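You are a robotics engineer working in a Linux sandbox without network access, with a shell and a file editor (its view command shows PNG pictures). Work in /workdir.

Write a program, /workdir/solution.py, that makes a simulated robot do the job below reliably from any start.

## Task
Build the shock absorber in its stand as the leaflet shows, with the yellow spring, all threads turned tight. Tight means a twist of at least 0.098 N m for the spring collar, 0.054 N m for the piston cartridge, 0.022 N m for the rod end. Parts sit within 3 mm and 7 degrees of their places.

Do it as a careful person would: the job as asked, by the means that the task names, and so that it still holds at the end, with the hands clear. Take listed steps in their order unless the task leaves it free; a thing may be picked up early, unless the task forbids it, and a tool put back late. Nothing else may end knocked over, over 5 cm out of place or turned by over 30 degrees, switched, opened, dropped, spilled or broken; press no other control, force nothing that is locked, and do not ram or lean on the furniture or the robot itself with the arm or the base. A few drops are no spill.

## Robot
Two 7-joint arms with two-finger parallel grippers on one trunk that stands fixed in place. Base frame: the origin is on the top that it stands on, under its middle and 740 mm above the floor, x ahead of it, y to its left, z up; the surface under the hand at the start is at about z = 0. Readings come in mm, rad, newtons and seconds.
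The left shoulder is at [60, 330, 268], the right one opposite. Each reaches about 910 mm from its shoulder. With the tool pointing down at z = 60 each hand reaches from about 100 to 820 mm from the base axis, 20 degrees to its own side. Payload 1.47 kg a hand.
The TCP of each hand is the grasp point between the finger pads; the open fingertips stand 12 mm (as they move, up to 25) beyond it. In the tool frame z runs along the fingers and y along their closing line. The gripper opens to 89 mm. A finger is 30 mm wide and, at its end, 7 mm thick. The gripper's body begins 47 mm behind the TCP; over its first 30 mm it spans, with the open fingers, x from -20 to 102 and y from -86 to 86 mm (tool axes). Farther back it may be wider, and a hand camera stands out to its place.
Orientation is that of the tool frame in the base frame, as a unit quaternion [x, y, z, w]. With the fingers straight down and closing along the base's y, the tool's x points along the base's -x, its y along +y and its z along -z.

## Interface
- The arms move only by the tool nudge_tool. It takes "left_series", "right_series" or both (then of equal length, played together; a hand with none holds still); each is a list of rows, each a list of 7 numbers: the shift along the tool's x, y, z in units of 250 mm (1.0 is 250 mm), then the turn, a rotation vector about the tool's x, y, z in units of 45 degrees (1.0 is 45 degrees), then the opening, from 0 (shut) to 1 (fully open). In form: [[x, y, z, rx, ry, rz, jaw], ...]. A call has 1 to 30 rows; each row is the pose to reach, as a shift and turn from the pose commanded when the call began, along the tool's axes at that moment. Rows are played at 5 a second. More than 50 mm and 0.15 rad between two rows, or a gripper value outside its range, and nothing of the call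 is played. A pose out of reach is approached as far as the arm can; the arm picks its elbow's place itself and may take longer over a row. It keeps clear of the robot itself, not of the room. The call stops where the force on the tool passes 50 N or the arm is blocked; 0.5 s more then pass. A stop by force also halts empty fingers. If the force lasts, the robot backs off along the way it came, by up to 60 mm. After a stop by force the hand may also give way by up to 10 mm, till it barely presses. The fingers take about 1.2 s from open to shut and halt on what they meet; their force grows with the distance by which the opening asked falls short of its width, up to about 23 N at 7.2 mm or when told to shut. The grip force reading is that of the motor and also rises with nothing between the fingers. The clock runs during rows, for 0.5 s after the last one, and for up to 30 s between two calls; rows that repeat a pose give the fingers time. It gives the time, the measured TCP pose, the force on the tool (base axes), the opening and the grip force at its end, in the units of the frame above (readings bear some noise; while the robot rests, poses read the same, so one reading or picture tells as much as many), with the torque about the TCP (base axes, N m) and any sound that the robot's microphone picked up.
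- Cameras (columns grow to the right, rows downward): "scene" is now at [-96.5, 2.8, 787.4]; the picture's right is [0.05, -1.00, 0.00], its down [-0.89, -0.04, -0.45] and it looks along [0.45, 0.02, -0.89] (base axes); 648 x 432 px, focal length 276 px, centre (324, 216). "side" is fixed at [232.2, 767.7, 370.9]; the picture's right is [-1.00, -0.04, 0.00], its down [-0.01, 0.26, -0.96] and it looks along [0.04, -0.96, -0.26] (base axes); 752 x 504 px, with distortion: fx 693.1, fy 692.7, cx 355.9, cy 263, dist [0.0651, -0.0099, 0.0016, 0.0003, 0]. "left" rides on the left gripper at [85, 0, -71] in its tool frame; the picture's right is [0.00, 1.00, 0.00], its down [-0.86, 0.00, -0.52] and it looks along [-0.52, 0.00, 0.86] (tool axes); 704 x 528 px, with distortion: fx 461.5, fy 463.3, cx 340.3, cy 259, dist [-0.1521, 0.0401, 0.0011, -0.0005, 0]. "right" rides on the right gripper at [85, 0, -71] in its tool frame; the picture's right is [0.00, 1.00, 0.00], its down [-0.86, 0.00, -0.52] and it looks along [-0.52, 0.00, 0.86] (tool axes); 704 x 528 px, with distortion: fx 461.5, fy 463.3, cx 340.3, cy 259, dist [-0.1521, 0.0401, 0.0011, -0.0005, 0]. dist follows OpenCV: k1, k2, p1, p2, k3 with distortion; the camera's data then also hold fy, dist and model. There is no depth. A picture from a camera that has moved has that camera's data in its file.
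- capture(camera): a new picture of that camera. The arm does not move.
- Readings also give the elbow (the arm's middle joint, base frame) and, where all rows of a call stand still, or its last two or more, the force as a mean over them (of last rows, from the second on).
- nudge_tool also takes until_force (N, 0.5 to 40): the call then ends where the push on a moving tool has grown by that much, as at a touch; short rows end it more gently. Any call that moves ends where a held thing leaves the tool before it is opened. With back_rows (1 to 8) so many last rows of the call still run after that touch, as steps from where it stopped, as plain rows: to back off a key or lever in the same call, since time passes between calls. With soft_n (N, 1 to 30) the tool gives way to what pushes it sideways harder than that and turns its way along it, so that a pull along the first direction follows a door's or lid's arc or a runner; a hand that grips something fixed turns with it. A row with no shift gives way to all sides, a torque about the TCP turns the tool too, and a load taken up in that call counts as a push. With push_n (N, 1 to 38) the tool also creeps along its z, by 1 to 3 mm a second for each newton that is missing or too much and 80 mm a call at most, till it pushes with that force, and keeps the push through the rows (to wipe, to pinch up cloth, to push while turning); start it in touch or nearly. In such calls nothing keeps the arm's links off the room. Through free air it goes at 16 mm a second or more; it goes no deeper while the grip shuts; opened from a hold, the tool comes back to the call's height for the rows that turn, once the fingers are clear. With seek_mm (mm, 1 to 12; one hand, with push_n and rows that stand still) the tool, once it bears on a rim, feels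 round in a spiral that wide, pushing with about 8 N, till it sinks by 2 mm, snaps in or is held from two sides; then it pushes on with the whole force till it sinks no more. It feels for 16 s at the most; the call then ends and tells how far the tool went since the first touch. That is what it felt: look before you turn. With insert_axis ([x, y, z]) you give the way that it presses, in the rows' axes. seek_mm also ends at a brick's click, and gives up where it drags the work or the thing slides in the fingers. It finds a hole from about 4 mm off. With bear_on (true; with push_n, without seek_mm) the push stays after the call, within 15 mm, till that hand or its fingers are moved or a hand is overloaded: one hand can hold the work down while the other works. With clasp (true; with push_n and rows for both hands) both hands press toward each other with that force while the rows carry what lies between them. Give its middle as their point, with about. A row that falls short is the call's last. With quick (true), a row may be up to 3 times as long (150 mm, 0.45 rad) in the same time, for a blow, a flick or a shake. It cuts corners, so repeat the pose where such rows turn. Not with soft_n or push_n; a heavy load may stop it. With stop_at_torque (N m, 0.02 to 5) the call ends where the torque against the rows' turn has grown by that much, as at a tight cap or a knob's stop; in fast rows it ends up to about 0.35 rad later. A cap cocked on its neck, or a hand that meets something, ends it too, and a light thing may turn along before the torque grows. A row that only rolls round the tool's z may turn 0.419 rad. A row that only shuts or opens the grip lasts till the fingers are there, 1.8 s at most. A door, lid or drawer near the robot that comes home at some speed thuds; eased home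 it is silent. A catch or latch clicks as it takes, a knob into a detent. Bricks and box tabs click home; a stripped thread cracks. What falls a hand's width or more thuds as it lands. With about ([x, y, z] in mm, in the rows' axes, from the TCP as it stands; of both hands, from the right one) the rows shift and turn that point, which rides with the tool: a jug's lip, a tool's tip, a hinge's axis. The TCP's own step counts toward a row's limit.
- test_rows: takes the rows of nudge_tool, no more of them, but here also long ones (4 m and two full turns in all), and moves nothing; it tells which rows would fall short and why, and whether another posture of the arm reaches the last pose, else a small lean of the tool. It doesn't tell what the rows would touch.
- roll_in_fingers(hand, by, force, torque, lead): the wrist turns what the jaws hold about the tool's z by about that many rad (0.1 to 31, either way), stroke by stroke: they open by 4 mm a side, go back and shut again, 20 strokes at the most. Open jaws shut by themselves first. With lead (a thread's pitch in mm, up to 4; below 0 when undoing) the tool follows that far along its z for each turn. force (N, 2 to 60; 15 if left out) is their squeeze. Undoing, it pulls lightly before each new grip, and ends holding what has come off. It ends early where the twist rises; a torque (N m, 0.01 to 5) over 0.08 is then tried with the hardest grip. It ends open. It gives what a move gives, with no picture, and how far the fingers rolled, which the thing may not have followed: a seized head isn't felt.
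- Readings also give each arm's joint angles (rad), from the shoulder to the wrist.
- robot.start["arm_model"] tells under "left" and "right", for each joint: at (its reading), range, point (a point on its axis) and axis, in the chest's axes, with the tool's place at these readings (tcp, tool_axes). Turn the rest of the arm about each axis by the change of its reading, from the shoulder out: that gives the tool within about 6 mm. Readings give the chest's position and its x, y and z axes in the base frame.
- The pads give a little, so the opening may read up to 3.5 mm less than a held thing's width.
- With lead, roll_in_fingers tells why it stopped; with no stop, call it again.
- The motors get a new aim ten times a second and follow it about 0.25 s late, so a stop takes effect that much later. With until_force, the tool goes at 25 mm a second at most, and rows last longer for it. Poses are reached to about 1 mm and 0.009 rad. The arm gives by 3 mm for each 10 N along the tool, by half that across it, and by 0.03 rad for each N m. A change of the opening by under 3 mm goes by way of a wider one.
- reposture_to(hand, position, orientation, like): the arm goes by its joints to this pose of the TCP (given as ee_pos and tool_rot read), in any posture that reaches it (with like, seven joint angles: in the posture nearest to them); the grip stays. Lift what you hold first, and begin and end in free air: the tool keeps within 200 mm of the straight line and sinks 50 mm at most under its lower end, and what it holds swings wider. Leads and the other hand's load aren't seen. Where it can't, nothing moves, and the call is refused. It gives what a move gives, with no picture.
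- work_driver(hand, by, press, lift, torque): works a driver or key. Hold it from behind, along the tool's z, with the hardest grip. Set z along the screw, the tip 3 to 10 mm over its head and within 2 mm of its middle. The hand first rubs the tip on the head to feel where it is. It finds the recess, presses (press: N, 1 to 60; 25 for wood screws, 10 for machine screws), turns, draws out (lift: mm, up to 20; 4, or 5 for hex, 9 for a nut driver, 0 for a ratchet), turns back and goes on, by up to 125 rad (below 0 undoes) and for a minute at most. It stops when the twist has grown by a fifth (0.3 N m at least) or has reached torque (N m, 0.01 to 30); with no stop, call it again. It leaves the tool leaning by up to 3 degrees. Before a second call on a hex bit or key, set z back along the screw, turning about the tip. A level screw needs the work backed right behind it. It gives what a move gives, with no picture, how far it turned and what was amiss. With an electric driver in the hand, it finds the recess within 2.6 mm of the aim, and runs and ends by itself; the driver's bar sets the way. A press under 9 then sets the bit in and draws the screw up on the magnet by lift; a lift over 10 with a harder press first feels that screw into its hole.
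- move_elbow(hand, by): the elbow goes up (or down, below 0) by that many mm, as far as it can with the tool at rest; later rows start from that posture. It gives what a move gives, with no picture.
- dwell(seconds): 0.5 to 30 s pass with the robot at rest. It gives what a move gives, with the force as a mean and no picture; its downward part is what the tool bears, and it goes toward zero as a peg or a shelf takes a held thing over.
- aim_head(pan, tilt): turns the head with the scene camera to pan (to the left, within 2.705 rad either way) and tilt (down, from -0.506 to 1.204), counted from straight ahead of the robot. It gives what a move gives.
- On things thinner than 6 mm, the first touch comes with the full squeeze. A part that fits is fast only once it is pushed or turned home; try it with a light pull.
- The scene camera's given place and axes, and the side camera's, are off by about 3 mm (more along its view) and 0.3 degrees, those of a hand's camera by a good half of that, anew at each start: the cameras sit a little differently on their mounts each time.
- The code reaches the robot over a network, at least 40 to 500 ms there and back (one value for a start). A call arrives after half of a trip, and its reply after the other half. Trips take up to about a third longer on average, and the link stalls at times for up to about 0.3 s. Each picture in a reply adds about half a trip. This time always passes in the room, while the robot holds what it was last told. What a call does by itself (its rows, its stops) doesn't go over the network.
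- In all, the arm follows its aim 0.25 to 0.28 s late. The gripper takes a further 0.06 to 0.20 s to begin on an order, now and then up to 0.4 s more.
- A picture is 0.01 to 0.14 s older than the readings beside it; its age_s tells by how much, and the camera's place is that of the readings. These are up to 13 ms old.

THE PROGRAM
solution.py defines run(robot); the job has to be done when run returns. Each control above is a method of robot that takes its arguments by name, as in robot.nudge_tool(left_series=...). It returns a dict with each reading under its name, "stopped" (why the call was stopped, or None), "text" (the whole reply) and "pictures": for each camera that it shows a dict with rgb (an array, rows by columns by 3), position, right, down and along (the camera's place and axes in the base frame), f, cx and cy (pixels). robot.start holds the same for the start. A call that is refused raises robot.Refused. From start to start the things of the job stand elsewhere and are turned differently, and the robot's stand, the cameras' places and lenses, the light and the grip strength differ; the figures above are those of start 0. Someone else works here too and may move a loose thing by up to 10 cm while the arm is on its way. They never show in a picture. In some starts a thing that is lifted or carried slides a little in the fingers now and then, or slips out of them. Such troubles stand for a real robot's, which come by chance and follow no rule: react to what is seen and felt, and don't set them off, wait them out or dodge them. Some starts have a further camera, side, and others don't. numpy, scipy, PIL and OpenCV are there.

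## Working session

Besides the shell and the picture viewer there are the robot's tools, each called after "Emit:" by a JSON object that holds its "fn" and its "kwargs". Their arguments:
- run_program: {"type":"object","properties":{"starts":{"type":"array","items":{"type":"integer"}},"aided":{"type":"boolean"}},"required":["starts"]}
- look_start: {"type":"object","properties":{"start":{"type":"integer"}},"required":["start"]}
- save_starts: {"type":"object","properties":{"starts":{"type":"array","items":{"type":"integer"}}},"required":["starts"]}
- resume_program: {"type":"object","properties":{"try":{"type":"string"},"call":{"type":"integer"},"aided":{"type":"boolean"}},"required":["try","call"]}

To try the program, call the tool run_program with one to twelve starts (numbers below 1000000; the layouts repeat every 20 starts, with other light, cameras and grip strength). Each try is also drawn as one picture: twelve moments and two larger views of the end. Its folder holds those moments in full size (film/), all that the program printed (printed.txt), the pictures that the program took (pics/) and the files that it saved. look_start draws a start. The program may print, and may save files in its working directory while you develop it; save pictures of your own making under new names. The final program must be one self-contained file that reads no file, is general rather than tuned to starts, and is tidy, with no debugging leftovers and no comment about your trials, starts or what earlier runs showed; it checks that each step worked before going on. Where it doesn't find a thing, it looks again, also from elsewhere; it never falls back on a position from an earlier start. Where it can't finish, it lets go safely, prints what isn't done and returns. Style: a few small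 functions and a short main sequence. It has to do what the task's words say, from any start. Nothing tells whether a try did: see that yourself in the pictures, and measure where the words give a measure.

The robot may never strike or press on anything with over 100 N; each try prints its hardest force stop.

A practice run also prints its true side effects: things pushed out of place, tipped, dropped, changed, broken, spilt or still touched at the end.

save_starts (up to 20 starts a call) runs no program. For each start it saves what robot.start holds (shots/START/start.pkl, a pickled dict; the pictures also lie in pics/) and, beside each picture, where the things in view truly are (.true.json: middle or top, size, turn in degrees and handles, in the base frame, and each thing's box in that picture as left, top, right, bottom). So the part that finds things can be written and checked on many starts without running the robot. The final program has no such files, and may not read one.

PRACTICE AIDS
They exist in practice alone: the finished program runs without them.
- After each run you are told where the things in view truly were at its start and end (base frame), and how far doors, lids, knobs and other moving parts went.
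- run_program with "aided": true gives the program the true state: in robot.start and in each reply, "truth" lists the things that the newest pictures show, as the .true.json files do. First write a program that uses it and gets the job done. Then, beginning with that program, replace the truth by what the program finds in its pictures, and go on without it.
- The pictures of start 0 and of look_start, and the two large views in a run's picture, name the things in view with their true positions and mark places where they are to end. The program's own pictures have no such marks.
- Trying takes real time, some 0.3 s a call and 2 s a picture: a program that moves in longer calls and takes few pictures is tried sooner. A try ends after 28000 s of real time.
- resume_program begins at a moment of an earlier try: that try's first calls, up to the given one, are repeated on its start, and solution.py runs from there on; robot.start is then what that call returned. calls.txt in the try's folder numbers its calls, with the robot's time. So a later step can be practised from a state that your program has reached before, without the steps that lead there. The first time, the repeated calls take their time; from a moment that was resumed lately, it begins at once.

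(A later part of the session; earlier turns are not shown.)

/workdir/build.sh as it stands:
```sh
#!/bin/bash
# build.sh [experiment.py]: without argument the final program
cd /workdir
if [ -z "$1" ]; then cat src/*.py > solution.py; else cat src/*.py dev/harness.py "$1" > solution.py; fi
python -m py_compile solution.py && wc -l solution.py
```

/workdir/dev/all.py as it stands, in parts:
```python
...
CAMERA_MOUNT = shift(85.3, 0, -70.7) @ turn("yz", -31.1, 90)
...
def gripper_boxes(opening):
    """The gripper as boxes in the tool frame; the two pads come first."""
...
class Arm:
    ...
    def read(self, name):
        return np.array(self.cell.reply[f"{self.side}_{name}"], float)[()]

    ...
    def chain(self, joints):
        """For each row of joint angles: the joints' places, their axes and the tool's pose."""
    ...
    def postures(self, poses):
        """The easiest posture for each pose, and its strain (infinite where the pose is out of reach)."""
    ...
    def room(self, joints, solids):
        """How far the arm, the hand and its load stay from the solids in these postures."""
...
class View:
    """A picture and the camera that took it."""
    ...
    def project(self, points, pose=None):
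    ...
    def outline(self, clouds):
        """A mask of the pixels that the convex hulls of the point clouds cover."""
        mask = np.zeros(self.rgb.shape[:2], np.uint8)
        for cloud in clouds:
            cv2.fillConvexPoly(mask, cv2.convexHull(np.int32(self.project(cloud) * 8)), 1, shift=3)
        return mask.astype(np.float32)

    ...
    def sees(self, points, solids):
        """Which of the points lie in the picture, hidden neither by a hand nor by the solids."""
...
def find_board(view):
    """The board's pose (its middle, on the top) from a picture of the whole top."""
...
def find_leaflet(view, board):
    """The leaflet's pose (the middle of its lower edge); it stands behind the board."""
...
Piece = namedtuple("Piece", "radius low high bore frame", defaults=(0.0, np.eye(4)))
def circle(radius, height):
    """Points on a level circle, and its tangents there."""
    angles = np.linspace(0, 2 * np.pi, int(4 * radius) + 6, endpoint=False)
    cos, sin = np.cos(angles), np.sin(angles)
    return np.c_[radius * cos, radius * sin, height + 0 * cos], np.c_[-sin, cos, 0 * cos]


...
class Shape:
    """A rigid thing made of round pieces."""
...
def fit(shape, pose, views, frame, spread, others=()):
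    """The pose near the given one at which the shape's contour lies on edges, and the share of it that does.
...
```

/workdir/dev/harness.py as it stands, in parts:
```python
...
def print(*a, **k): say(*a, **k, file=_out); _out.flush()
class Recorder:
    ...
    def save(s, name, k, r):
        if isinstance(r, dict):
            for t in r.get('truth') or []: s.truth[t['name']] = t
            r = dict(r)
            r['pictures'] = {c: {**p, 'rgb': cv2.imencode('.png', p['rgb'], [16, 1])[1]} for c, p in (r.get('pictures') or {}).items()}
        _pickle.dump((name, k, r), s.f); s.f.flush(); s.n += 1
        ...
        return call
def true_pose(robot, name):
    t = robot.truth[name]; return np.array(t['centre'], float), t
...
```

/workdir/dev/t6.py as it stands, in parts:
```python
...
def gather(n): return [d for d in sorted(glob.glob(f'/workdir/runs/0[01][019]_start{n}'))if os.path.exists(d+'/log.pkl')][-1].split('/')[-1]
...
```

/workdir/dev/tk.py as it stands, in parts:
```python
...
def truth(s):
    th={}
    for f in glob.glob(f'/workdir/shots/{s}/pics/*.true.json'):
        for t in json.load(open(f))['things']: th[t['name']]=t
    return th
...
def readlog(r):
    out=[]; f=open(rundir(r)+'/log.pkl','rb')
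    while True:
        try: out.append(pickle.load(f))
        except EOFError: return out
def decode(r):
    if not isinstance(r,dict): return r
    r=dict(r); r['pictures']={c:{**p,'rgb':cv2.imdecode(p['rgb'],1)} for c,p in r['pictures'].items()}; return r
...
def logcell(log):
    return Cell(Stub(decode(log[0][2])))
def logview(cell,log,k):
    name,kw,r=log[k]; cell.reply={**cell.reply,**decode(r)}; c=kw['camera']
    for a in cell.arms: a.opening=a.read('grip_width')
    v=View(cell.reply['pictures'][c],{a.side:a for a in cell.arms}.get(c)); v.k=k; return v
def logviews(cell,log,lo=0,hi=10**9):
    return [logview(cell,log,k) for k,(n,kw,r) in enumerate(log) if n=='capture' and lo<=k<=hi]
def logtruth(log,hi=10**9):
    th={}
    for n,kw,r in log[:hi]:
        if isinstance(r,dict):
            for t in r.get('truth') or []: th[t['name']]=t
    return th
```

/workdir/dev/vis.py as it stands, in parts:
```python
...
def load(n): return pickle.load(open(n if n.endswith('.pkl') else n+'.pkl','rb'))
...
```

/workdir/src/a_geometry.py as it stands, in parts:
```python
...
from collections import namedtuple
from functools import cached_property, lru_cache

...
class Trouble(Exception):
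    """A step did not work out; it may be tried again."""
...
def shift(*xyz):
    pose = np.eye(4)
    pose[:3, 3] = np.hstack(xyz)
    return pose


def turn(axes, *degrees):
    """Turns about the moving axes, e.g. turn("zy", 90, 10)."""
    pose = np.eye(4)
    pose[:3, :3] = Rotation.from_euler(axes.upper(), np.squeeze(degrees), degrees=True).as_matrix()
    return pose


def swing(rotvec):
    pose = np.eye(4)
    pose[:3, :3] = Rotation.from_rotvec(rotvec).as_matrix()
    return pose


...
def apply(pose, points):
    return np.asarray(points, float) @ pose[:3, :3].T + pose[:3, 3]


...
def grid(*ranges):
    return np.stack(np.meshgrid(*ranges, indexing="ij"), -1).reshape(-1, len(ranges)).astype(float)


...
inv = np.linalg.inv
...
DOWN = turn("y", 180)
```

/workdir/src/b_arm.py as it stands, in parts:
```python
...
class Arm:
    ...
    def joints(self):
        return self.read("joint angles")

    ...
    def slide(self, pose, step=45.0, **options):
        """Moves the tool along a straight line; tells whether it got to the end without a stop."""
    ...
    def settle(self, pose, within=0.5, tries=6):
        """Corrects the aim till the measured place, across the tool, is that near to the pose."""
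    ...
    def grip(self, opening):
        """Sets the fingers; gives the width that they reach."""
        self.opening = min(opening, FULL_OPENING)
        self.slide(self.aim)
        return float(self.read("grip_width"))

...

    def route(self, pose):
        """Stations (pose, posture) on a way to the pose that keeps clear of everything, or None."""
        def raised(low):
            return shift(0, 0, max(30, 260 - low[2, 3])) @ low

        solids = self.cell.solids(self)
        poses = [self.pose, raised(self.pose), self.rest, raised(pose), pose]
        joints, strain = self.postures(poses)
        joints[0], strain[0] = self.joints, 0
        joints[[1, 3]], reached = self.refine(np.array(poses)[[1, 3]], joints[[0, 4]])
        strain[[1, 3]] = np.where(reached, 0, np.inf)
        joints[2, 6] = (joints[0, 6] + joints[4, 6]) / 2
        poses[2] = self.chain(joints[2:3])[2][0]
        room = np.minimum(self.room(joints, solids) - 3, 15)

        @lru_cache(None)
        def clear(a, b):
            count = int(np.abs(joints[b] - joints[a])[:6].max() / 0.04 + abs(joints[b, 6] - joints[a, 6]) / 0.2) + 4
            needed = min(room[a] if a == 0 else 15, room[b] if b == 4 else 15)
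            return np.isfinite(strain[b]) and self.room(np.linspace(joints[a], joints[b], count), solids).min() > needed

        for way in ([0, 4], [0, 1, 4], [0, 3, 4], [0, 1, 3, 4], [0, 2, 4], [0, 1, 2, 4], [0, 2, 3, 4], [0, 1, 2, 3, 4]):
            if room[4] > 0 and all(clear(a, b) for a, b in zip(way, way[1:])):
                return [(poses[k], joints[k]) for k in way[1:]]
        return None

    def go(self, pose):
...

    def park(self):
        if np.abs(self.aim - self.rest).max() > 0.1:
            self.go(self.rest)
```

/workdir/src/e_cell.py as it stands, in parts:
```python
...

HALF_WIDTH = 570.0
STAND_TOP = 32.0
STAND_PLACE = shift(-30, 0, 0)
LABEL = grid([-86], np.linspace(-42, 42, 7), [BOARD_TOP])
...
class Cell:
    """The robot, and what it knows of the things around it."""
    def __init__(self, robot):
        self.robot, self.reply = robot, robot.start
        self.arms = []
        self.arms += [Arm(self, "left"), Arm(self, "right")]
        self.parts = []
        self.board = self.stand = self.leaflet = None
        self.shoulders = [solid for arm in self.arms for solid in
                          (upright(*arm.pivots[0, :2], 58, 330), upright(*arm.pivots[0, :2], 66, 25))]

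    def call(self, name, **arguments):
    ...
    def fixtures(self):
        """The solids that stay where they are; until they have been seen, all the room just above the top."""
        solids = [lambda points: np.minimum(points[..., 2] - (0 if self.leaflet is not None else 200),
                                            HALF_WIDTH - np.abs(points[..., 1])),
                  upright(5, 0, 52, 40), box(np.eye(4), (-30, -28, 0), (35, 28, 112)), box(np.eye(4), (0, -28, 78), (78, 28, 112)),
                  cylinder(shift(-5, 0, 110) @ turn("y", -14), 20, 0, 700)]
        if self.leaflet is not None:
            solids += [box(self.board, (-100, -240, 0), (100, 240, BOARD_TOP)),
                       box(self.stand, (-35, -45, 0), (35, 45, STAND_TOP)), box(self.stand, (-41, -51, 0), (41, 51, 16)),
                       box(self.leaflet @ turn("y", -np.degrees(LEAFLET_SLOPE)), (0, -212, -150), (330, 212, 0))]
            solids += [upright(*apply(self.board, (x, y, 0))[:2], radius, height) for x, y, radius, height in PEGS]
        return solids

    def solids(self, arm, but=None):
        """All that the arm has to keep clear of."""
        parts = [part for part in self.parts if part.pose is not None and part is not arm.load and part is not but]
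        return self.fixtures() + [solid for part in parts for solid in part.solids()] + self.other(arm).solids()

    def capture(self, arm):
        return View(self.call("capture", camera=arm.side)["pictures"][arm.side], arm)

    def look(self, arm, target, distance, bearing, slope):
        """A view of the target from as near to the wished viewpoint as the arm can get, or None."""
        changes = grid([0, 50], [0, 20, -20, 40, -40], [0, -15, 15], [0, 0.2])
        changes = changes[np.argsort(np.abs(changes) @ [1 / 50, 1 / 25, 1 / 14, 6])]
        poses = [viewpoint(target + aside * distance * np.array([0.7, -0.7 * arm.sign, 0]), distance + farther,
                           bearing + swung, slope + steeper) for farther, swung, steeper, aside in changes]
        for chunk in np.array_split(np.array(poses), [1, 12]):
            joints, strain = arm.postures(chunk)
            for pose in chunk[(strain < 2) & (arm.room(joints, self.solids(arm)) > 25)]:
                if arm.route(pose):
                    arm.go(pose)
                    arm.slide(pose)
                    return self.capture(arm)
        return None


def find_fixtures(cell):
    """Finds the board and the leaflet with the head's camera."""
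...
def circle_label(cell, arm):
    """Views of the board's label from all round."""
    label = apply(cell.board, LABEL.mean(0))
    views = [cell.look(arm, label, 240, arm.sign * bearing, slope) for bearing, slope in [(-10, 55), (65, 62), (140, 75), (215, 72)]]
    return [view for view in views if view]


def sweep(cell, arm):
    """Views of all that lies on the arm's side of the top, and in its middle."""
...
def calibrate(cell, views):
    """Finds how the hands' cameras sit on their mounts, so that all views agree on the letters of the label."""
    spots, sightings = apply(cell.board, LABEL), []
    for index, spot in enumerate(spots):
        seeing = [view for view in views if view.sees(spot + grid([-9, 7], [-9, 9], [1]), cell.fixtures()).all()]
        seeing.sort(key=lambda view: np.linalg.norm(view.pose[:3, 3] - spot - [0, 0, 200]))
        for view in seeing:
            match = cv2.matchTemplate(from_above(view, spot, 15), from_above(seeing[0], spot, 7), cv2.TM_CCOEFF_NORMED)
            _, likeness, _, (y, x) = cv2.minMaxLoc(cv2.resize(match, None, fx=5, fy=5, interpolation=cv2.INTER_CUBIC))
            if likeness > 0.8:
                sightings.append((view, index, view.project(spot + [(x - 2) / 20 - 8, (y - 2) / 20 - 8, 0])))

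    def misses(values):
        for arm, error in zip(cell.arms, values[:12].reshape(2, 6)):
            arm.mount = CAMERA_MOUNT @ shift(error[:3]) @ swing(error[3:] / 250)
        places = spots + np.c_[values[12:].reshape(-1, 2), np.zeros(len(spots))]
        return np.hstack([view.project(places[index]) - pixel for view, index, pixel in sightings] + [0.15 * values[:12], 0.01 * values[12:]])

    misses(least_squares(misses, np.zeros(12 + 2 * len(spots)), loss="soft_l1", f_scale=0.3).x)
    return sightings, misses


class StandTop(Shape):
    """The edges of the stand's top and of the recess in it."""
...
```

```bash
cd /workdir/dev && python - <<'E'
s=open('tk.py').read()
s=s.replace("name,kw,r=log[k]; cell.reply={**cell.reply,**decode(r)}; c=kw['camera']","name,kw,r=log[k]; last=[x[2] for x in log[:k] if isinstance(x[2],dict) and 'left_ee_pos' in x[2]][-1]; cell.reply={**cell.reply,**last,**decode(r)}; c=kw['camera']")
open('tk.py','w').write(s)
E
python t6.py 0 1 2 3 4 5 6 7 8 9
```

```text
0 102 first [-0.76 -1.67] stand [0.05 0.16] yaw -0.04 sh 0.71 z -0.64 per [0.21 0.17] 0.36 [[-0.2, 0.1, 3.0, 0.3, 1.4, 0.1], [0.3, 0.7, 2.3, -1.3, -0.1, -0.9]] 2.2s
1 98 first [-1.91 -0.98] stand [0.02 0.03] yaw 0.18 sh 0.72 z -0.49 per [0.27 0.17] 0.69 [[0.6, 0.4, 3.5, -0.7, 0.2, -0.0], [0.3, 1.4, 1.7, -0.4, 0.9, 0.2]] 2.5s
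2 98 first [-2.33  2.55] stand [0.01 0.23] yaw 0.07 sh 0.66 z -0.58 per [0.3  0.22] 0.66 [[2.1, 0.0, 3.3, -1.2, 0.2, -0.6], [-3.1, -0.1, 2.6, 0.2, -0.4, 1.2]] 2.3s
3 109 first [-0.78 -1.91] stand [-0.03 -0.08] yaw -0.08 sh 0.73 z -0.22 per [0.24 0.22] 0.47 [[0.5, 0.7, 0.3, -0.2, 0.9, 0.7], [-0.2, 1.0, -1.3, 0.3, -0.8, 0.7]] 2.3s
4 105 first [0.11 1.46] stand [ 0.08 -0.05] yaw -0.18 sh 0.78 z -0.48 per [0.25 0.19] 0.53 [[0.8, -1.0, -0.7, -0.7, 0.2, 1.2], [1.1, 1.5, 5.5, -0.5, -0.6, 1.0]] 2.1s
5 107 first [-0.58 -0.84] stand [-0.02  0.14] yaw 0.22 sh 0.72 z -0.58 per [0.27 0.18] 0.39 [[0.7, 2.0, -4.3, 0.3, 0.5, -0.6], [-0.1, 0.6, 1.6, 0.4, -0.3, -1.0]] 2.1s
6 109 first [0.16 1.08] stand [-0.02  0.13] yaw 0.08 sh 0.71 z -0.46 per [0.24 0.26] 0.54 [[-2.1, 1.7, 4.2, -0.3, 1.0, -1.1], [-1.6, 1.1, -0.5, -1.0, 0.8, 1.0]] 2.4s
7 111 first [-2.41  0.68] stand [-0.07  0.08] yaw 0.19 sh 0.75 z -0.59 per [0.24 0.21] 0.56 [[-1.7, 1.0, 1.3, -0.9, 0.5, 0.4], [-0.1, 0.8, 0.6, 0.2, 0.8, -0.7]] 2.4s
8 97 first [-2.58 -1.95] stand [0.07 0.  ] yaw 0.11 sh 0.69 z -0.53 per [0.27 0.22] 0.49 [[1.5, 0.7, 2.0, -1.2, 0.3, -0.4], [0.6, 0.2, -0.6, 0.7, -0.1, 0.2]] 2.2s
9 103 first [1.85 0.  ] stand [0.03 0.14] yaw 0.11 sh 0.70 z -0.47 per [0.25 0.2 ] 0.52 [[0.7, -0.7, -2.8, 0.5, 0.1, -0.5], [1.8, -1.4, 2.8, 0.9, -0.8, -0.0]] 2.3s
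```

```bash
cd /workdir && sed -i 's/\[0.15 \* values\[:12\], 0.01 \* values\[12:\]\]/[np.tile([0.15, 0.15, 0.05, 0.2, 0.2, 0.2], 2) * values[:12], 0.01 * values[12:]]/' src/e_cell.py && cd dev && cat > t7.py <<'E'
from t6 import *
import tk
for n in (0,2,4,6,8,13,15):
    log=readlog(gather(n)); cell=logcell(log); vs=logviews(cell,log); th=logtruth(log)
    cell.board=find_board(vs[0]); cell.leaflet=find_leaflet(vs[0],cell.board); cell.stand=cell.board@STAND_PLACE
    S,_=fit(StandTop([]),cell.stand,vs[5:10:4],cell.stand,[6,6,0,0,0,1.5]); cell.stand=S; cell.board=S@inv(STAND_PLACE)
    sg,m=calibrate(cell,vs[1:]); spots=apply(cell.board,LABEL)
    def res(values):
        for arm, error in zip(cell.arms, values[:12].reshape(2, 6)):
            arm.mount = CAMERA_MOUNT @ shift(error[:3]) @ swing(error[3:] / 250)
        places = spots + np.c_[values[13:].reshape(-1, 2), np.full(len(spots),values[12])]
        return np.hstack([view.project(places[index]) - pixel for view, index, pixel in sg] + [np.tile([0.15, 0.15, 0.05, 0.2, 0.2, 0.2], 2) * values[:12], 0.01 * values[12:]])
    s=least_squares(res,np.zeros(27),loss='soft_l1',f_scale=.3); res(s.x)
    r=s.fun[:2*len(sg)].reshape(-1,2); pv=np.array([r[[x[0] is v for x in sg]].mean(0) for v in vs[1:] if any(x[0] is v for x in sg)])
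    class C(Shape):
        def contour(s,eye): return circle(12.5,32)
    S2,sh=fit(StandTop([]),S,vs[1:],S,[2,2,0,0,0,1.5])
    S3,sh=fit(C([]),S2,vs[1:],S2,[2,2,2,0,0,0])
    per=np.array([fit(C([]),S3,[v],S3,[1,1,0,0,0,0])[0][:2,3]-S3[:2,3] for v in vs[1:5]+vs[10:14]])
    print(n,'dz %.2f'%s.x[12],'rms',r.std().round(2),'perview px',pv.std().round(2),s.x[[2,8]],'circle',S3[:3,3]-[*th['shock stand']['centre'][:2],0],sh.round(2),per.std(0),cell.reply['chest position'])
E
python t7.py
```

```text
0 dz 0.34 rms 0.21 perview px 0.23 [2.71 1.92] circle [ 0.1   0.18 -0.05] 0.83 [0.11 0.15] [0.2, -0.1, 268.0]
2 dz -0.37 rms 1.43 perview px 0.62 [3.59 2.98] circle [ 0.26  0.16 -1.11] 0.73 [0.17 0.15] [-0.1, -0.0, 268.0]
4 dz 0.05 rms 0.21 perview px 0.21 [-0.78  5.45] circle [ 0.06 -0.08 -0.39] 0.84 [0.11 0.15] [-0.1, 0.1, 268.1]
6 dz 0.17 rms 0.26 perview px 0.26 [ 4.04 -0.66] circle [ 0.03  0.05 -0.33] 0.8 [0.28 0.19] [-0.0, 0.2, 268.0]
8 dz -0.07 rms 0.23 perview px 0.22 [ 2.12 -0.57] circle [ 0.11 -0.04 -0.42] 0.76 [0.17 0.23] [-0.1, 0.1, 268.1]
13 dz -0.18 rms 0.23 perview px 0.22 [-2.81  0.85] circle [ 0.04  0.06 -0.88] 0.79 [0.25 0.2 ] [0.0, 0.1, 268.0]
15 dz 0.10 rms 0.22 perview px 0.22 [ 0.72 -1.37] circle [ 0.07  0.1  -0.52] 0.84 [0.11 0.19] [0.0, 0.1, 268.0]
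```

```bash
cd /workdir && python - <<'E'
s=open('src/e_cell.py').read()
s=s.replace('''    misses(least_squares(misses, np.zeros(12 + 2 * len(spots)), loss="soft_l1", f_scale=0.3).x)
    return sightings, misses
''','''    values = np.zeros(12 + 2 * len(spots))
    for loss in ("soft_l1", "cauchy"):
        values = least_squares(misses, values, loss=loss, f_scale=0.5).x
    misses(values)
    return len(sightings)
''').replace("STAND_TOP = 32.0","STAND_TOP = 31.5")
open('src/e_cell.py','w').write(s)
E
cd dev && cat > prep.py <<'E'
from t6 import *
def prepared(n):
    """cell with calibration + survey views for layout n (cached)"""
    log=readlog(gather(n)); cell=logcell(log); vs=logviews(cell,log); th=logtruth(log); f=f'/tmp/prep{n}.pkl'
    if os.path.exists(f):
        cell.board,cell.leaflet,cell.stand,cell.arms[0].mount,cell.arms[1].mount=pickle.load(open(f,'rb'))
    else:
        cell.board=find_board(vs[0]); cell.leaflet=find_leaflet(vs[0],cell.board); cell.stand=cell.board@STAND_PLACE
        S,_=fit(StandTop([]),cell.stand,vs[5:10:4],cell.stand,[6,6,0,0,0,1.5]); cell.stand=S; cell.board=S@inv(STAND_PLACE)
        calibrate(cell,vs[1:]); S,sh=fit(StandTop([]),S,vs[1:],S,[2,2,0,0,0,1.5]); cell.stand=S; cell.board=S@inv(STAND_PLACE)
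        pickle.dump((cell.board,cell.leaflet,cell.stand,cell.arms[0].mount,cell.arms[1].mount),open(f,'wb'))
    return cell,vs[1:],th
def overlay(view,items,centre,half,size=400,others=(),gain=1.3):
    c=view.project(np.array(centre,float)); px=half*view.focal[0]/np.linalg.norm(view.pose[:3,3]-centre); k=size/2/px
    M=np.array([[k,0,size/2-k*c[0]],[0,k,size/2-k*c[1]]])
    im=cv2.warpAffine(view.rgb,M,(size,size),flags=cv2.INTER_CUBIC); im=np.ascontiguousarray((np.clip(im/255*gain,0,1)**.7*255).astype(np.uint8))
    for shape,pose in items:
        p,t=shape.contour(apply(inv(pose),view.pose[:3,3])); p=apply(pose,p); p=p[view.sees(p,[*[q for s,P in items for q in s.solids(P)],*others])]
        for q in view.project(p)*k+M[:,2]: cv2.circle(im,(int(q[0]*8),int(q[1]*8)),7,(255,0,255),-1,cv2.LINE_AA,3)
    return im[::-1,::-1]
def snapview(cell,f,side):
    d=pickle.load(open(f'/workdir/runs/{f}.pkl','rb')); cell.reply={**cell.reply,**d['last']}
    for a in cell.arms: a.opening=a.read('grip_width')
    return View(d['pic'],cell.arms[side=='right'])
E
cat > t8.py <<'E'
from prep import *
cell,vs,th=prepared(7)
SX=turn('y',90)
M={'cartridge':(Shape([Piece(7.5,0,3.5),Piece(1.75,3.5,11),Piece(7.5,11,16),Piece(10,16,28.5),Piece(1.75,28.5,67)]),37,9),
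'collar':(Shape([Piece(14.5,0,8,10)]),26.5,9),'cup':(Shape([Piece(11,0,4,2.5),Piece(14,4,11,2.5)]),28,0),'stop':(Shape([Piece(7,0,10,2.3)]),27,9),
'end':(Shape([Piece(5.25,0,12),Piece(7.5,-3.5,3.5,1.5,shift(0,0,18.5)@SX)]),38,9)}
ims=[]
for n,(sh,dz,z0) in M.items():
    h='left' if n in('stop','end') else 'right'; o='left' if h=='right' else 'right'
    own=snapview(cell,f'008_start7/{n}_own',h); side=snapview(cell,f'008_start7/{n}_side',o); T=cell.arms[h=='right'].pose
    own.tool=T; own.fingers=own.outline(apply(T, grid(*zip(*b))) for b in gripper_boxes(own.opening)[:6]); own.other_hand=[]
    P=T@shift(0,0,dz)@DOWN; views=[own,side] if n!='cup' else [own]
    P,s=fit(sh,P,views,T@shift(0,0,20),[1.5,.5,1.5,.5,1,3*(n=='end')]); print(n,s,(inv(T)@P)[:3,3],(inv(T)@P)[:3,2])
    ims+=[overlay(v,[(sh,P)],apply(P,[0,0,sh.pieces[0].high/2+(12 if n in('cartridge','end') else 0)]),24 if n=='cartridge' else 17) for v in (own,side)]
sh=Shape([Piece(6,-3.5,3.5,0,shift(0,0,6)@SX),Piece(12,13.5,24.5),Piece(9.4,24.5,76,7.9)])
own=snapview(cell,'005_start7/body_own2','left');T=own.tool; side=snapview(cell,'005_start7/body_side','right'); end=snapview(cell,'005_start7/body_end','right')
P,s=fit(sh,T@shift(0,0,0)@turn('z',90),[own,side,end],T@shift(0,0,20),[1.5,.5,1.5,.5,1,3]); print(s,(inv(T)@P)[:3,3],(inv(T)@P)[:3,2])
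ims+=[overlay(own,[(sh,P)],apply(P,[0,0,15]),22),overlay(side,[(sh,P)],apply(P,[0,0,38]),42),overlay(end,[(sh,P)],apply(P,[0,0,66]),20)]
P=shift(224,126,85)@DOWN; P,s=fit(sh,P,vs,P,[1,1,1,1,1,3]); print(s,P[:3,3])
ims+=[overlay(vs[k],[(sh,P)],apply(P,[0,0,12]),22) for k in (0,8)]
save('m.png',ims,5)
E
python t8.py
```

```text
cartridge 0.49892800031596085 [-0.03 -0.17 37.16] [ 0.01  0.   -1.  ]
collar 0.5939125393771206 [-0.58 -0.03 26.51] [ 0.01 -0.   -1.  ]
cup 0.5583838381085201 [-1.01 -0.01 28.8 ] [-0.01 -0.   -1.  ]
stop 0.43366776891403647 [-0.18 -0.15 26.31] [-0.  0. -1.]
end 0.6322329962636346 [-0.21 -0.35 38.86] [ 0.  0. -1.]
0.49136260707919027 [-0.21 -0.24 -0.07] [0. 0. 1.]
0.5063221298300287 [223.94 125.61  84.41]
```

View /workdir/dev/m.png

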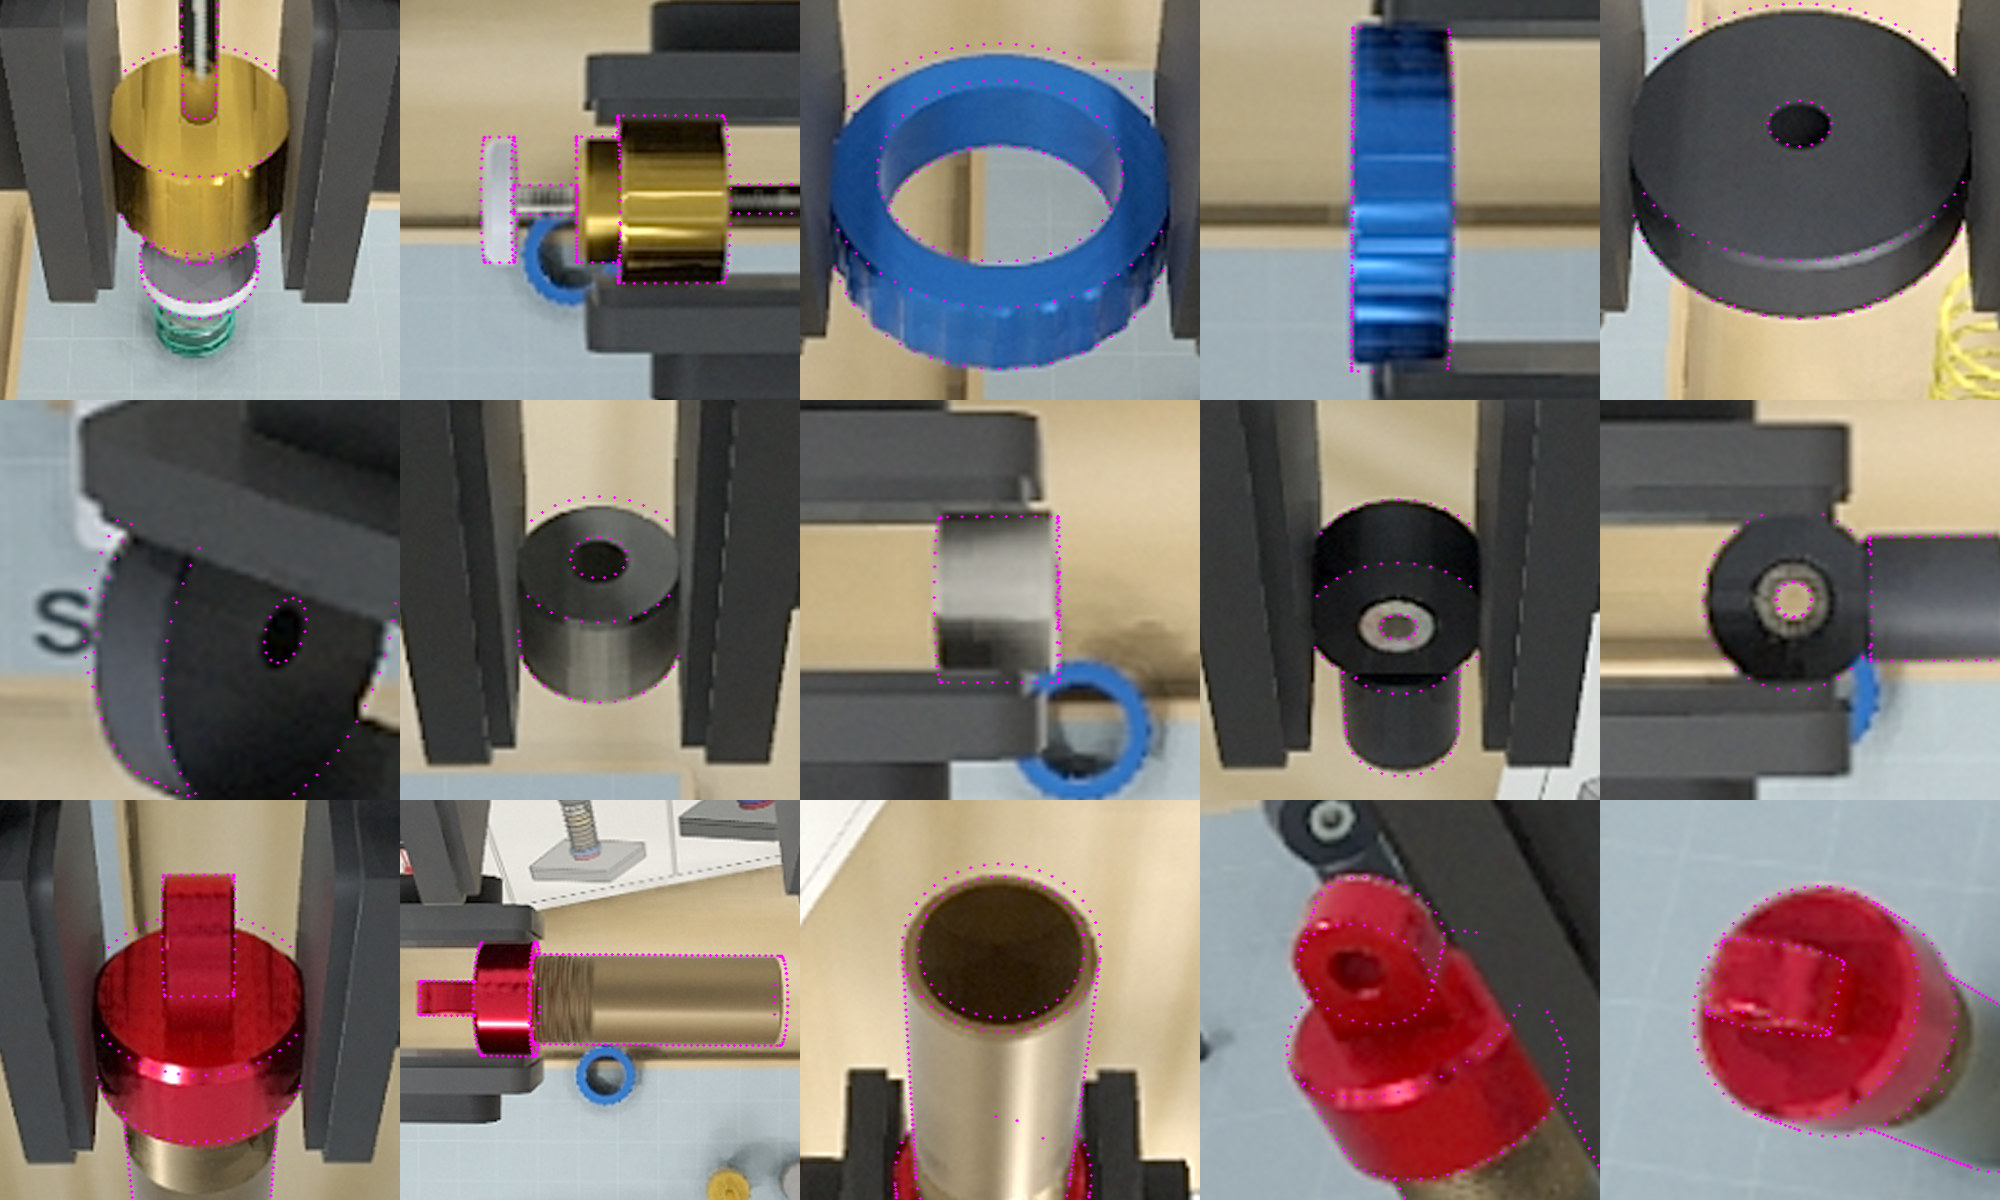

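```bash
cd /workdir && cat > src/d_parts.py <<'E'


# ---------------------------------------------------------------- the parts

class Part(Shape):
    """A part of the shock absorber; its pose is None while it is not known."""

    def __init__(self, name, length, pieces):
        super().__init__(pieces)
        self.name, self.length = name, length
        self.pose = None
        self.cloud = np.vstack([apply(piece.frame, circle(piece.radius, z)[0][::3]) for piece in pieces
                                for z in np.linspace(piece.low, piece.high, int((piece.high - piece.low) / 8) + 2)])

    def solids(self, pose=None):
        return super().solids(self.pose if pose is None else pose)


def make_parts():
    crosswise = turn("y", 90)
    return [
        Part("shock body", 76, [Piece(6, -3.5, 3.5, 0, shift(0, 0, 6) @ crosswise), Piece(12, 13.5, 24.5), Piece(9.4, 24.5, 76, 7.9)]),
        Part("spring collar", 8, [Piece(14.3, 0, 8, 10)]),
        Part("piston cartridge", 67, [Piece(7.5, 0, 3.5), Piece(1.75, 3.5, 11), Piece(7.5, 11, 16), Piece(10, 16, 28.5), Piece(1.75, 28.5, 67)]),
        Part("bump stop", 10, [Piece(7, 0, 10, 2.3)]),
        Part("yellow spring", 78, [Piece(13, 0, 78)]),
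        Part("spring cup", 11, [Piece(11, 0, 4, 2.5), Piece(14, 4, 11, 2.5)]),
        Part("rod end", 26, [Piece(5.25, 0, 12), Piece(7.5, -3.5, 3.5, 1.5, shift(0, 0, 18.5) @ crosswise)]),
    ]
E
python - <<'E'
s=open('/workdir/src/e_cell.py').read()
s=s.replace("self.parts = []","self.parts = make_parts()")
s=s.replace('''                if arm.route(pose):
                    arm.go(pose)
                    arm.slide(pose)
                    return self.capture(arm)
''','''                with suppress(Trouble):
                    arm.go(pose)
                    arm.slide(pose)
                    return self.capture(arm)
''')
s+='''

def get_ready(cell):
    """Finds the fixtures, calibrates the hands' cameras and gives views of the whole work place."""
    find_fixtures(cell)
    views = []
    for arm in cell.arms:
        views += circle_label(cell, arm) + sweep(cell, arm)
        arm.park()
    for spread in (6, 3):
        cell.stand, share = fit(StandTop([]), cell.stand, views, cell.stand, [spread, spread, 0, 0, 0, 1.5])
        cell.board = cell.stand @ inv(STAND_PLACE)
        if spread > 3:
            calibrate(cell, views)
    return views
'''
open('/workdir/src/e_cell.py','w').write(s)
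s=open('/workdir/src/a_geometry.py').read()
s=s.replace('from functools','from contextlib import suppress\nfrom functools')
open('/workdir/src/a_geometry.py','w').write(s)
s=open('/workdir/src/b_arm.py').read()
a=s.index('    def route('); b=s.index('    def park(')
t=s[a:b]
t=t.replace('def route(self, pose):\n        """Stations (pose, posture) on a way to the pose that keeps clear of everything, or None."""','def routes(self, pose):\n        """Ways to the pose that keep clear of everything, each as a list of stations (pose, posture)."""')
t=t.replace('''                return [(poses[k], joints[k]) for k in way[1:]]
        return None
''','''                yield [(poses[k], joints[k]) for k in way[1:]]
''')
t=t[:t.index('    def go(')]+'''    def swing_to(self, pose, joints):
        """Goes there by the joints; tells whether the robot did so."""
        with suppress(Trouble):
            self.cell.call("reposture_to", hand=self.side, position=pose[:3, 3].tolist(), like=joints.tolist(),
                           orientation=Rotation.from_matrix(pose[:3, :3]).as_quat().tolist())
        arrived = np.linalg.norm((self.pose - pose)[:3, 3]) < 8 and np.abs(self.pose - pose)[:3, :3].max() < 0.05
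        self.aim = pose if arrived else self.pose
        return arrived

    def go(self, pose):
        """Takes the tool to the pose through free air."""
        for route in self.routes(pose):
            start = self.joints
            if all(self.swing_to(*station) for station in route):
                return
            if np.abs(self.joints - start).max() > 0.02:
                break
        raise Trouble(f"the {self.side} arm found no way to its place")

'''
open('/workdir/src/b_arm.py','w').write(s[:a]+t+s[b:])
E
cat >> dev/harness.py <<'E'
def from_truth(cell):
    for p in cell.parts:
        t = cell.robot.truth.get(p.name)
        if t and t['tilt'] in (0, 180):
            p.pose = shift(t['centre']) @ turn('zx', t['yaw'] + 90, t['tilt']) @ shift(0, 0, -p.length / 2)
E
cat > dev/x_dims.py <<'E'
def run(robot):
    robot = Recorder(robot); cell = Cell(robot)
    get_ready(cell); from_truth(cell); L, R = cell.arms
    for part, arm, dz, yaw in zip(cell.parts, (L, R, R, L, R, R, L), (0, 26, 39, 28, 90, 29, 40), (90, -90, -90, 90, -90, -90, 34)):
        other = cell.other(arm); mid = apply(part.pose, [0, 0, part.length / 2])
        print(part.name, 'table', robot.n)
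        for b, s in ((0, 40), (70, 60), (140, 45), (230, 60)): cell.look(arm, mid, 200, arm.sign * b, s)
        T = shift(part.pose[:3, 3] + [0, 0, dz]) @ turn('z', yaw) @ DOWN
        arm.grip(45); arm.go(shift(0, 0, 100) @ T); arm.slide(shift(0, 0, 6) @ T); arm.slide(T); arm.settle(T); arm.grip(0); T = arm.pose
        arm.load, arm.hold = part, inv(arm.pose) @ part.pose
        arm.slide(shift(0, 0, 110) @ T)
        H = shift(330, arm.sign * 10, 250) @ turn('xz', -90 * arm.sign, 90 * arm.sign) @ DOWN
        arm.go(H); arm.slide(H); print(part.name, 'hand', robot.n); cell.capture(arm)
        mid = apply(part.pose, [0, 0, part.length / 2])
        for b, s in ((0, 85), (90, 55), (90, 30), (50, 35)): cell.look(other, mid, 190, arm.sign * b, s)
        other.park()
        arm.go(shift(0, 0, 110) @ T); arm.slide(shift(0, 0, 25) @ T); arm.settle(shift(0, 0, 25) @ T)
        arm.slide(shift(0, 0, 5) @ T, step=10, until_force=4); arm.slide(T, step=2, until_force=3); arm.grip(45); arm.load = None
        arm.slide(shift(0, 0, 100) @ T); arm.grip(89); arm.park()
E
./build.sh dev/x_dims.py
```

```text
801 solution.py
```

Emit:
{"fn": "run_program", "kwargs": {"starts": [7], "aided": true}}

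```text
start 7: the program crashed; ended at 110 s after 75 calls; force stops 0; side effects: none; picture: runs/012_start7/film.png
truly, at the start (base frame, mm): shock body middle [224.0, 126.0, 47.0], turned -90.0 degrees; bump stop middle [346.0, 129.0, 14.0], turned 30.0 degrees; yellow spring middle [106.0, -60.0, 39.0], turned -26.0 degrees; spring cup middle [144.0, 13.0, 6.0], turned -38.0 degrees; spring collar middle [362.0, 2.0, 13.0], turned -167.0 degrees; piston cartridge middle [309.0, -56.0, 43.0], turned 78.0 degrees; rod end middle [332.0, 180.0, 22.0], turned -56.0 degrees; shock leaflet middle [543.0, 24.0, 133.0], turned -79.0 degrees; green spring middle [309.0, -169.0, 48.0], turned -90.0 degrees; shock board middle [269.0, 16.0, 12.0], turned -90.0 degrees; shock stand middle [239.0, 16.0, 21.0], turned -90.0 degrees
truly, at the end (base frame, mm): shock body middle [224.0, 126.0, 47.0], turned -90.0 degrees; bump stop middle [346.0, 129.0, 14.0], turned 30.0 degrees; yellow spring middle [106.0, -60.0, 39.0], turned -26.0 degrees; spring cup middle [144.0, 13.0, 6.0], turned -38.0 degrees; spring collar middle [362.0, 2.0, 13.0], turned -167.0 degrees; piston cartridge middle [309.0, -56.0, 43.0], turned 78.0 degrees; rod end middle [332.0, 180.0, 22.0], turned -56.0 degrees; shock stand middle [239.0, 16.0, 21.0], turned -90.0 degrees; shock board middle [269.0, 16.0, 12.0], turned -90.0 degrees; shock leaflet middle [543.0, 24.0, 133.0], turned -79.0 degrees; green spring middle [309.0, -169.0, 48.0], turned -90.0 degrees
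Traceback (most recent call last):
  File "solution.py", line 791, in run
    arm.grip(45); arm.go(shift(0, 0, 100) @ T); arm.slide(shift(0, 0, 6) @ T); arm.slide(T); arm.settle(T); arm.grip(0); T = arm.pose
                  ~~~~~~^^^^^^^^^^^^^^^^^^^^^^
  File "solution.py", line 295, in go
    raise Trouble(f"the {self.side} arm found no way to its place")
<run_path>.Trouble: the left arm found no way to its place
```

```bash
cd /workdir/dev && cat > replay.py <<'E'
from tk import *
class End(BaseException): pass
class Replay:
    class Refused(Exception): pass
    def __init__(s,run,stop=None):
        s.log=readlog(run); s.start=decode(s.log[0][2]); s.n=1; s.stop=stop or len(s.log); s.truth=logtruth(s.log,1)
    def __getattr__(s,name):
        def call(**k):
            if s.n>=s.stop: raise End(f'end of log at {name}')
            n,kw,r=s.log[s.n]
            if n!=name: raise End(f'call {s.n}: log has {n}, program asks {name}')
            s.n+=1
            if isinstance(r,str): raise s.Refused(r)
            for t in r.get('truth') or []: s.truth[t['name']]=t
            return decode(r)
        return call
say=print
h=open('/workdir/dev/harness.py').read(); exec(h[h.index('def true_pose'):])
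Recorder=lambda r:r
def replay(runname,exp=None,stop=None):
    """runs the current src (+experiment) on the log; returns the locals of all frames at the end"""
    if exp: exec(open('/workdir/dev/'+exp).read(),globals())
    try: run(Replay(runname,stop)); return None
    except (End,Exception) as e:
        print('ENDED:',repr(e)); fr={}; tb=e.__traceback__
        while tb: fr[tb.tb_frame.f_code.co_name]=tb.tb_frame.f_locals; tb=tb.tb_next
        if not isinstance(e,(End,Trouble)): raise
        return fr
E
cat > t9.py <<'E'
from replay import *
fr=replay('012','x_dims.py'); arm=fr['go']['self']; pose=fr['go']['pose']; cell=arm.cell
j,s=arm.postures([pose]); print(arm.pose,pose,j,s,arm.joints); S=cell.solids(arm)
print(arm.room(np.array([arm.joints,j[0]]),S), [round(float(arm.room(j,[q])[0])) for q in S]); print(len(list(arm.routes(pose))), cell.robot.log[-1][2] if isinstance(cell.robot.log[-1][2],str) else '')
E
python t9.py
```

```text
shock body table 63
ENDED: Trouble('the left arm found no way to its place')
[[  0.87   0.5    0.02 238.7 ]
 [  0.5   -0.87   0.01 134.2 ]
 [  0.02   0.    -1.   148.2 ]
 [  0.     0.     0.     1.  ]] [[ -0.  -1.   0. 224.]
 [ -1.   0.   0. 126.]
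 [ -0.   0.  -1. 185.]
 [  0.   0.   0.   1.]] [[ 0.91 -0.72 -0.01  2.77 -0.01  1.09 -0.67]] [0.01] [ 0.79 -0.65  0.06  2.85  0.02  0.94  1.34]
[29.65  2.8 ] [3, 142, 142, 142, 142, 142, 142, 142, 142, 128, 142, 142, 142, 142, 142, 84, 96, 107, 142, 142, 142, 142, 142, 142, 142, 142, 142, 142, 142, 142, 142, 142, 142, 142, 142, 142, 142, 142, 142, 142, 142, 142, 142, 142]
0 
```

```bash
cd /workdir && python - <<'E'
s=open('/workdir/src/e_cell.py').read()
s=s.replace("HALF_WIDTH = 570.0\n","WALL = -655.0\n")
s=s.replace('''        solids = [lambda points: np.minimum(points[..., 2] - (0 if self.leaflet is not None else 200),
                                            HALF_WIDTH - np.abs(points[..., 1])),
''','''        top, wall = (200, -590) if self.board is None else (0, self.board[1, 3] + WALL)
        solids = [lambda points: np.minimum(points[..., 2] - top, points[..., 1] - wall),
''').replace("        if self.leaflet is not None:\n            solids +=","        if self.board is not None:\n            solids +=")
open('/workdir/src/e_cell.py','w').write(s)
E
./build.sh dev/x_dims.py
```

```text
801 solution.py
```

Emit:
{"fn": "run_program", "kwargs": {"starts": [7], "aided": true}}

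```text
start 7: the program crashed; ended at 444 s after 282 calls; force stops 0; side effects: sk spring is still touched; picture: runs/013_start7/film.png
truly, at the start (base frame, mm): shock body middle [224.0, 126.0, 47.0], turned -90.0 degrees; bump stop middle [346.0, 129.0, 14.0], turned 30.0 degrees; yellow spring middle [106.0, -60.0, 39.0], turned -26.0 degrees; spring cup middle [144.0, 13.0, 6.0], turned -38.0 degrees; spring collar middle [362.0, 2.0, 13.0], turned -167.0 degrees; piston cartridge middle [309.0, -56.0, 43.0], turned 78.0 degrees; rod end middle [332.0, 180.0, 22.0], turned -56.0 degrees; shock leaflet middle [543.0, 24.0, 133.0], turned -79.0 degrees; green spring middle [309.0, -169.0, 48.0], turned -90.0 degrees; shock board middle [269.0, 16.0, 12.0], turned -90.0 degrees; shock stand middle [239.0, 16.0, 21.0], turned -90.0 degrees
truly, at the end (base frame, mm): shock body middle [224.0, 126.0, 47.0], turned -90.0 degrees; bump stop middle [345.0, 129.0, 14.0], turned 30.0 degrees; yellow spring middle [106.0, -59.0, 210.0], turned -26.0 degrees; spring cup middle [144.0, 13.0, 6.0], turned -38.0 degrees; spring collar middle [363.0, 2.0, 13.0], turned -165.0 degrees; piston cartridge middle [309.0, -55.0, 43.0], turned 78.0 degrees; rod end middle [332.0, 180.0, 22.0], turned -56.0 degrees; shock stand middle [239.0, 16.0, 21.0], turned -90.0 degrees; shock board middle [269.0, 16.0, 12.0], turned -90.0 degrees; green spring middle [309.0, -169.0, 48.0], turned -90.0 degrees
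Traceback (most recent call last):
  File "solution.py", line 795, in run
    arm.go(H); arm.slide(H); print(part.name, 'hand', robot.n); cell.capture(arm)
    ~~~~~~^^^
  File "solution.py", line 295, in go
    raise Trouble(f"the {self.side} arm found no way to its place")
<run_path>.Trouble: the right arm found no way to its place
```

```bash
cd /workdir/dev && cat ../runs/013*/out.txt | tr '\n' ';' && cat > t9.py <<'E'
from replay import *
fr=replay('013','x_dims.py'); arm=fr['go']['self']; pose=fr['go']['pose']; cell=arm.cell
j,s=arm.postures([pose]); print(arm.pose[:3,3],pose[:3,3],j,s,arm.joints); S=cell.solids(arm)
print(arm.room(np.array([arm.joints,j[0]]),S)); print([len(r) for r in arm.routes(pose)], [(k,np.round(x[1]['position']),np.round(x[1]['like'],2),x[2]) for k,x in enumerate(cell.robot.log) if isinstance(x[2],str)])
E
python t9.py | tail -5
```

```text
shock body table 61;shock body hand 82;spring collar table 107;spring collar hand 133;piston cartridge table 161;piston cartridge hand 187;bump stop table 210;bump stop hand 231;yellow spring table 254;REFUSED reposture_to it found no way there; nothing moved;yellow spring table 254
ENDED: Trouble('the right arm found no way to its place')
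[105.1 -59.6 259.8] [330. -10. 250.] [[ 0.31 -0.19 -0.    2.78  1.83  1.41 -2.61]] [0.37] [ 1.37 -0.72  0.03  2.56  0.02  1.3  -0.19]
[ 35.45 107.98]
[2, 2, 3, 2, 3, 3, 4] [(282, array([330., -10., 280.]), array([ 0.32, -0.3 , -0.  ,  2.78,  1.82,  1.38, -2.5 ]), 'it found no way there; nothing moved')]
```

```bash
cd /workdir/dev && cat >> t9.py <<'E'
J=np.linspace(arm.joints,cell.robot.log[282][1]['like'],9); print(arm.chain(J)[2][:,:3,3].round()); print(arm.room(J,S)); print(arm.limits); print(cell.robot.log[281][1]); print(cell.robot.log[281][2]['text'][:300])
for k,x in enumerate(cell.robot.log):
    if x[0]=='reposture_to' and not isinstance(x[2],str):
        d=np.abs(np.array(x[1]['like'])-x[2][x[1]['hand']+'_joint angles']).max()
        if d>.15: print(k,np.round(x[1]['like'],2),x[2][x[1]['hand']+'_joint angles'])
E
python t9.py | tail -n +11 | head -60
```

```text
[105.1 -59.6 259.8] [330. -10. 250.] [[ 0.31 -0.19 -0.    2.78  1.83  1.41 -2.61]] [0.37] [ 1.37 -0.72  0.03  2.56  0.02  1.3  -0.19]
[ 35.45 107.98]
[2, 2, 3, 2, 3, 3, 4] [(282, array([330., -10., 280.]), array([ 0.32, -0.3 , -0.  ,  2.78,  1.82,  1.38, -2.5 ]), 'it found no way there; nothing moved')]
[[105. -60. 260.]
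 [ 92. -62. 239.]
 [ 83. -53. 230.]
 [ 84. -36. 230.]
 [101. -14. 238.]
 [135.   7. 250.]
 [188.  19. 263.]
 [255.  16. 274.]
 [330. -10. 280.]]
[ 35.45  44.05  34.9   21.82  35.85  89.56 141.9  150.57 137.33]
[[-3.05  3.05]
 [-2.02  2.06]
 [-3.05  3.05]
 [-0.05  3.16]
 [-3.05  3.05]
 [-1.66  3.11]
 [-3.05  3.05]]
{'hand': 'right', 'position': [105.2, -59.9, 260.0], 'like': [1.4104321459040958, -0.7183238670754444, -0.0031862126558037905, 2.5582586856376532, -0.003487189663808567, 1.300054049100878, -0.1618718280259063], 'orientation': [0.7071064275266169, 0.7071064275266169, 0.0010001505339838996, 6.117843792410337e-17]}
clock: 443.8
left_ee_pos: [340.3, 380.5, 399.8]
left_tool_rot: [0.707, -0.707, 0.0, -0.001]
left_ft_force: [0.4, -0.3, 0.4]
left_torque: [0.0, -0.01, -0.01]
left_grip_width: 88.7
left_finger_force: 0.1
left_joint angles: [-0.096, -0.613, -0.051, 2.091, -0.03, 1.663, -1.71]
left_elbow: [-66.2, 319.4,
```

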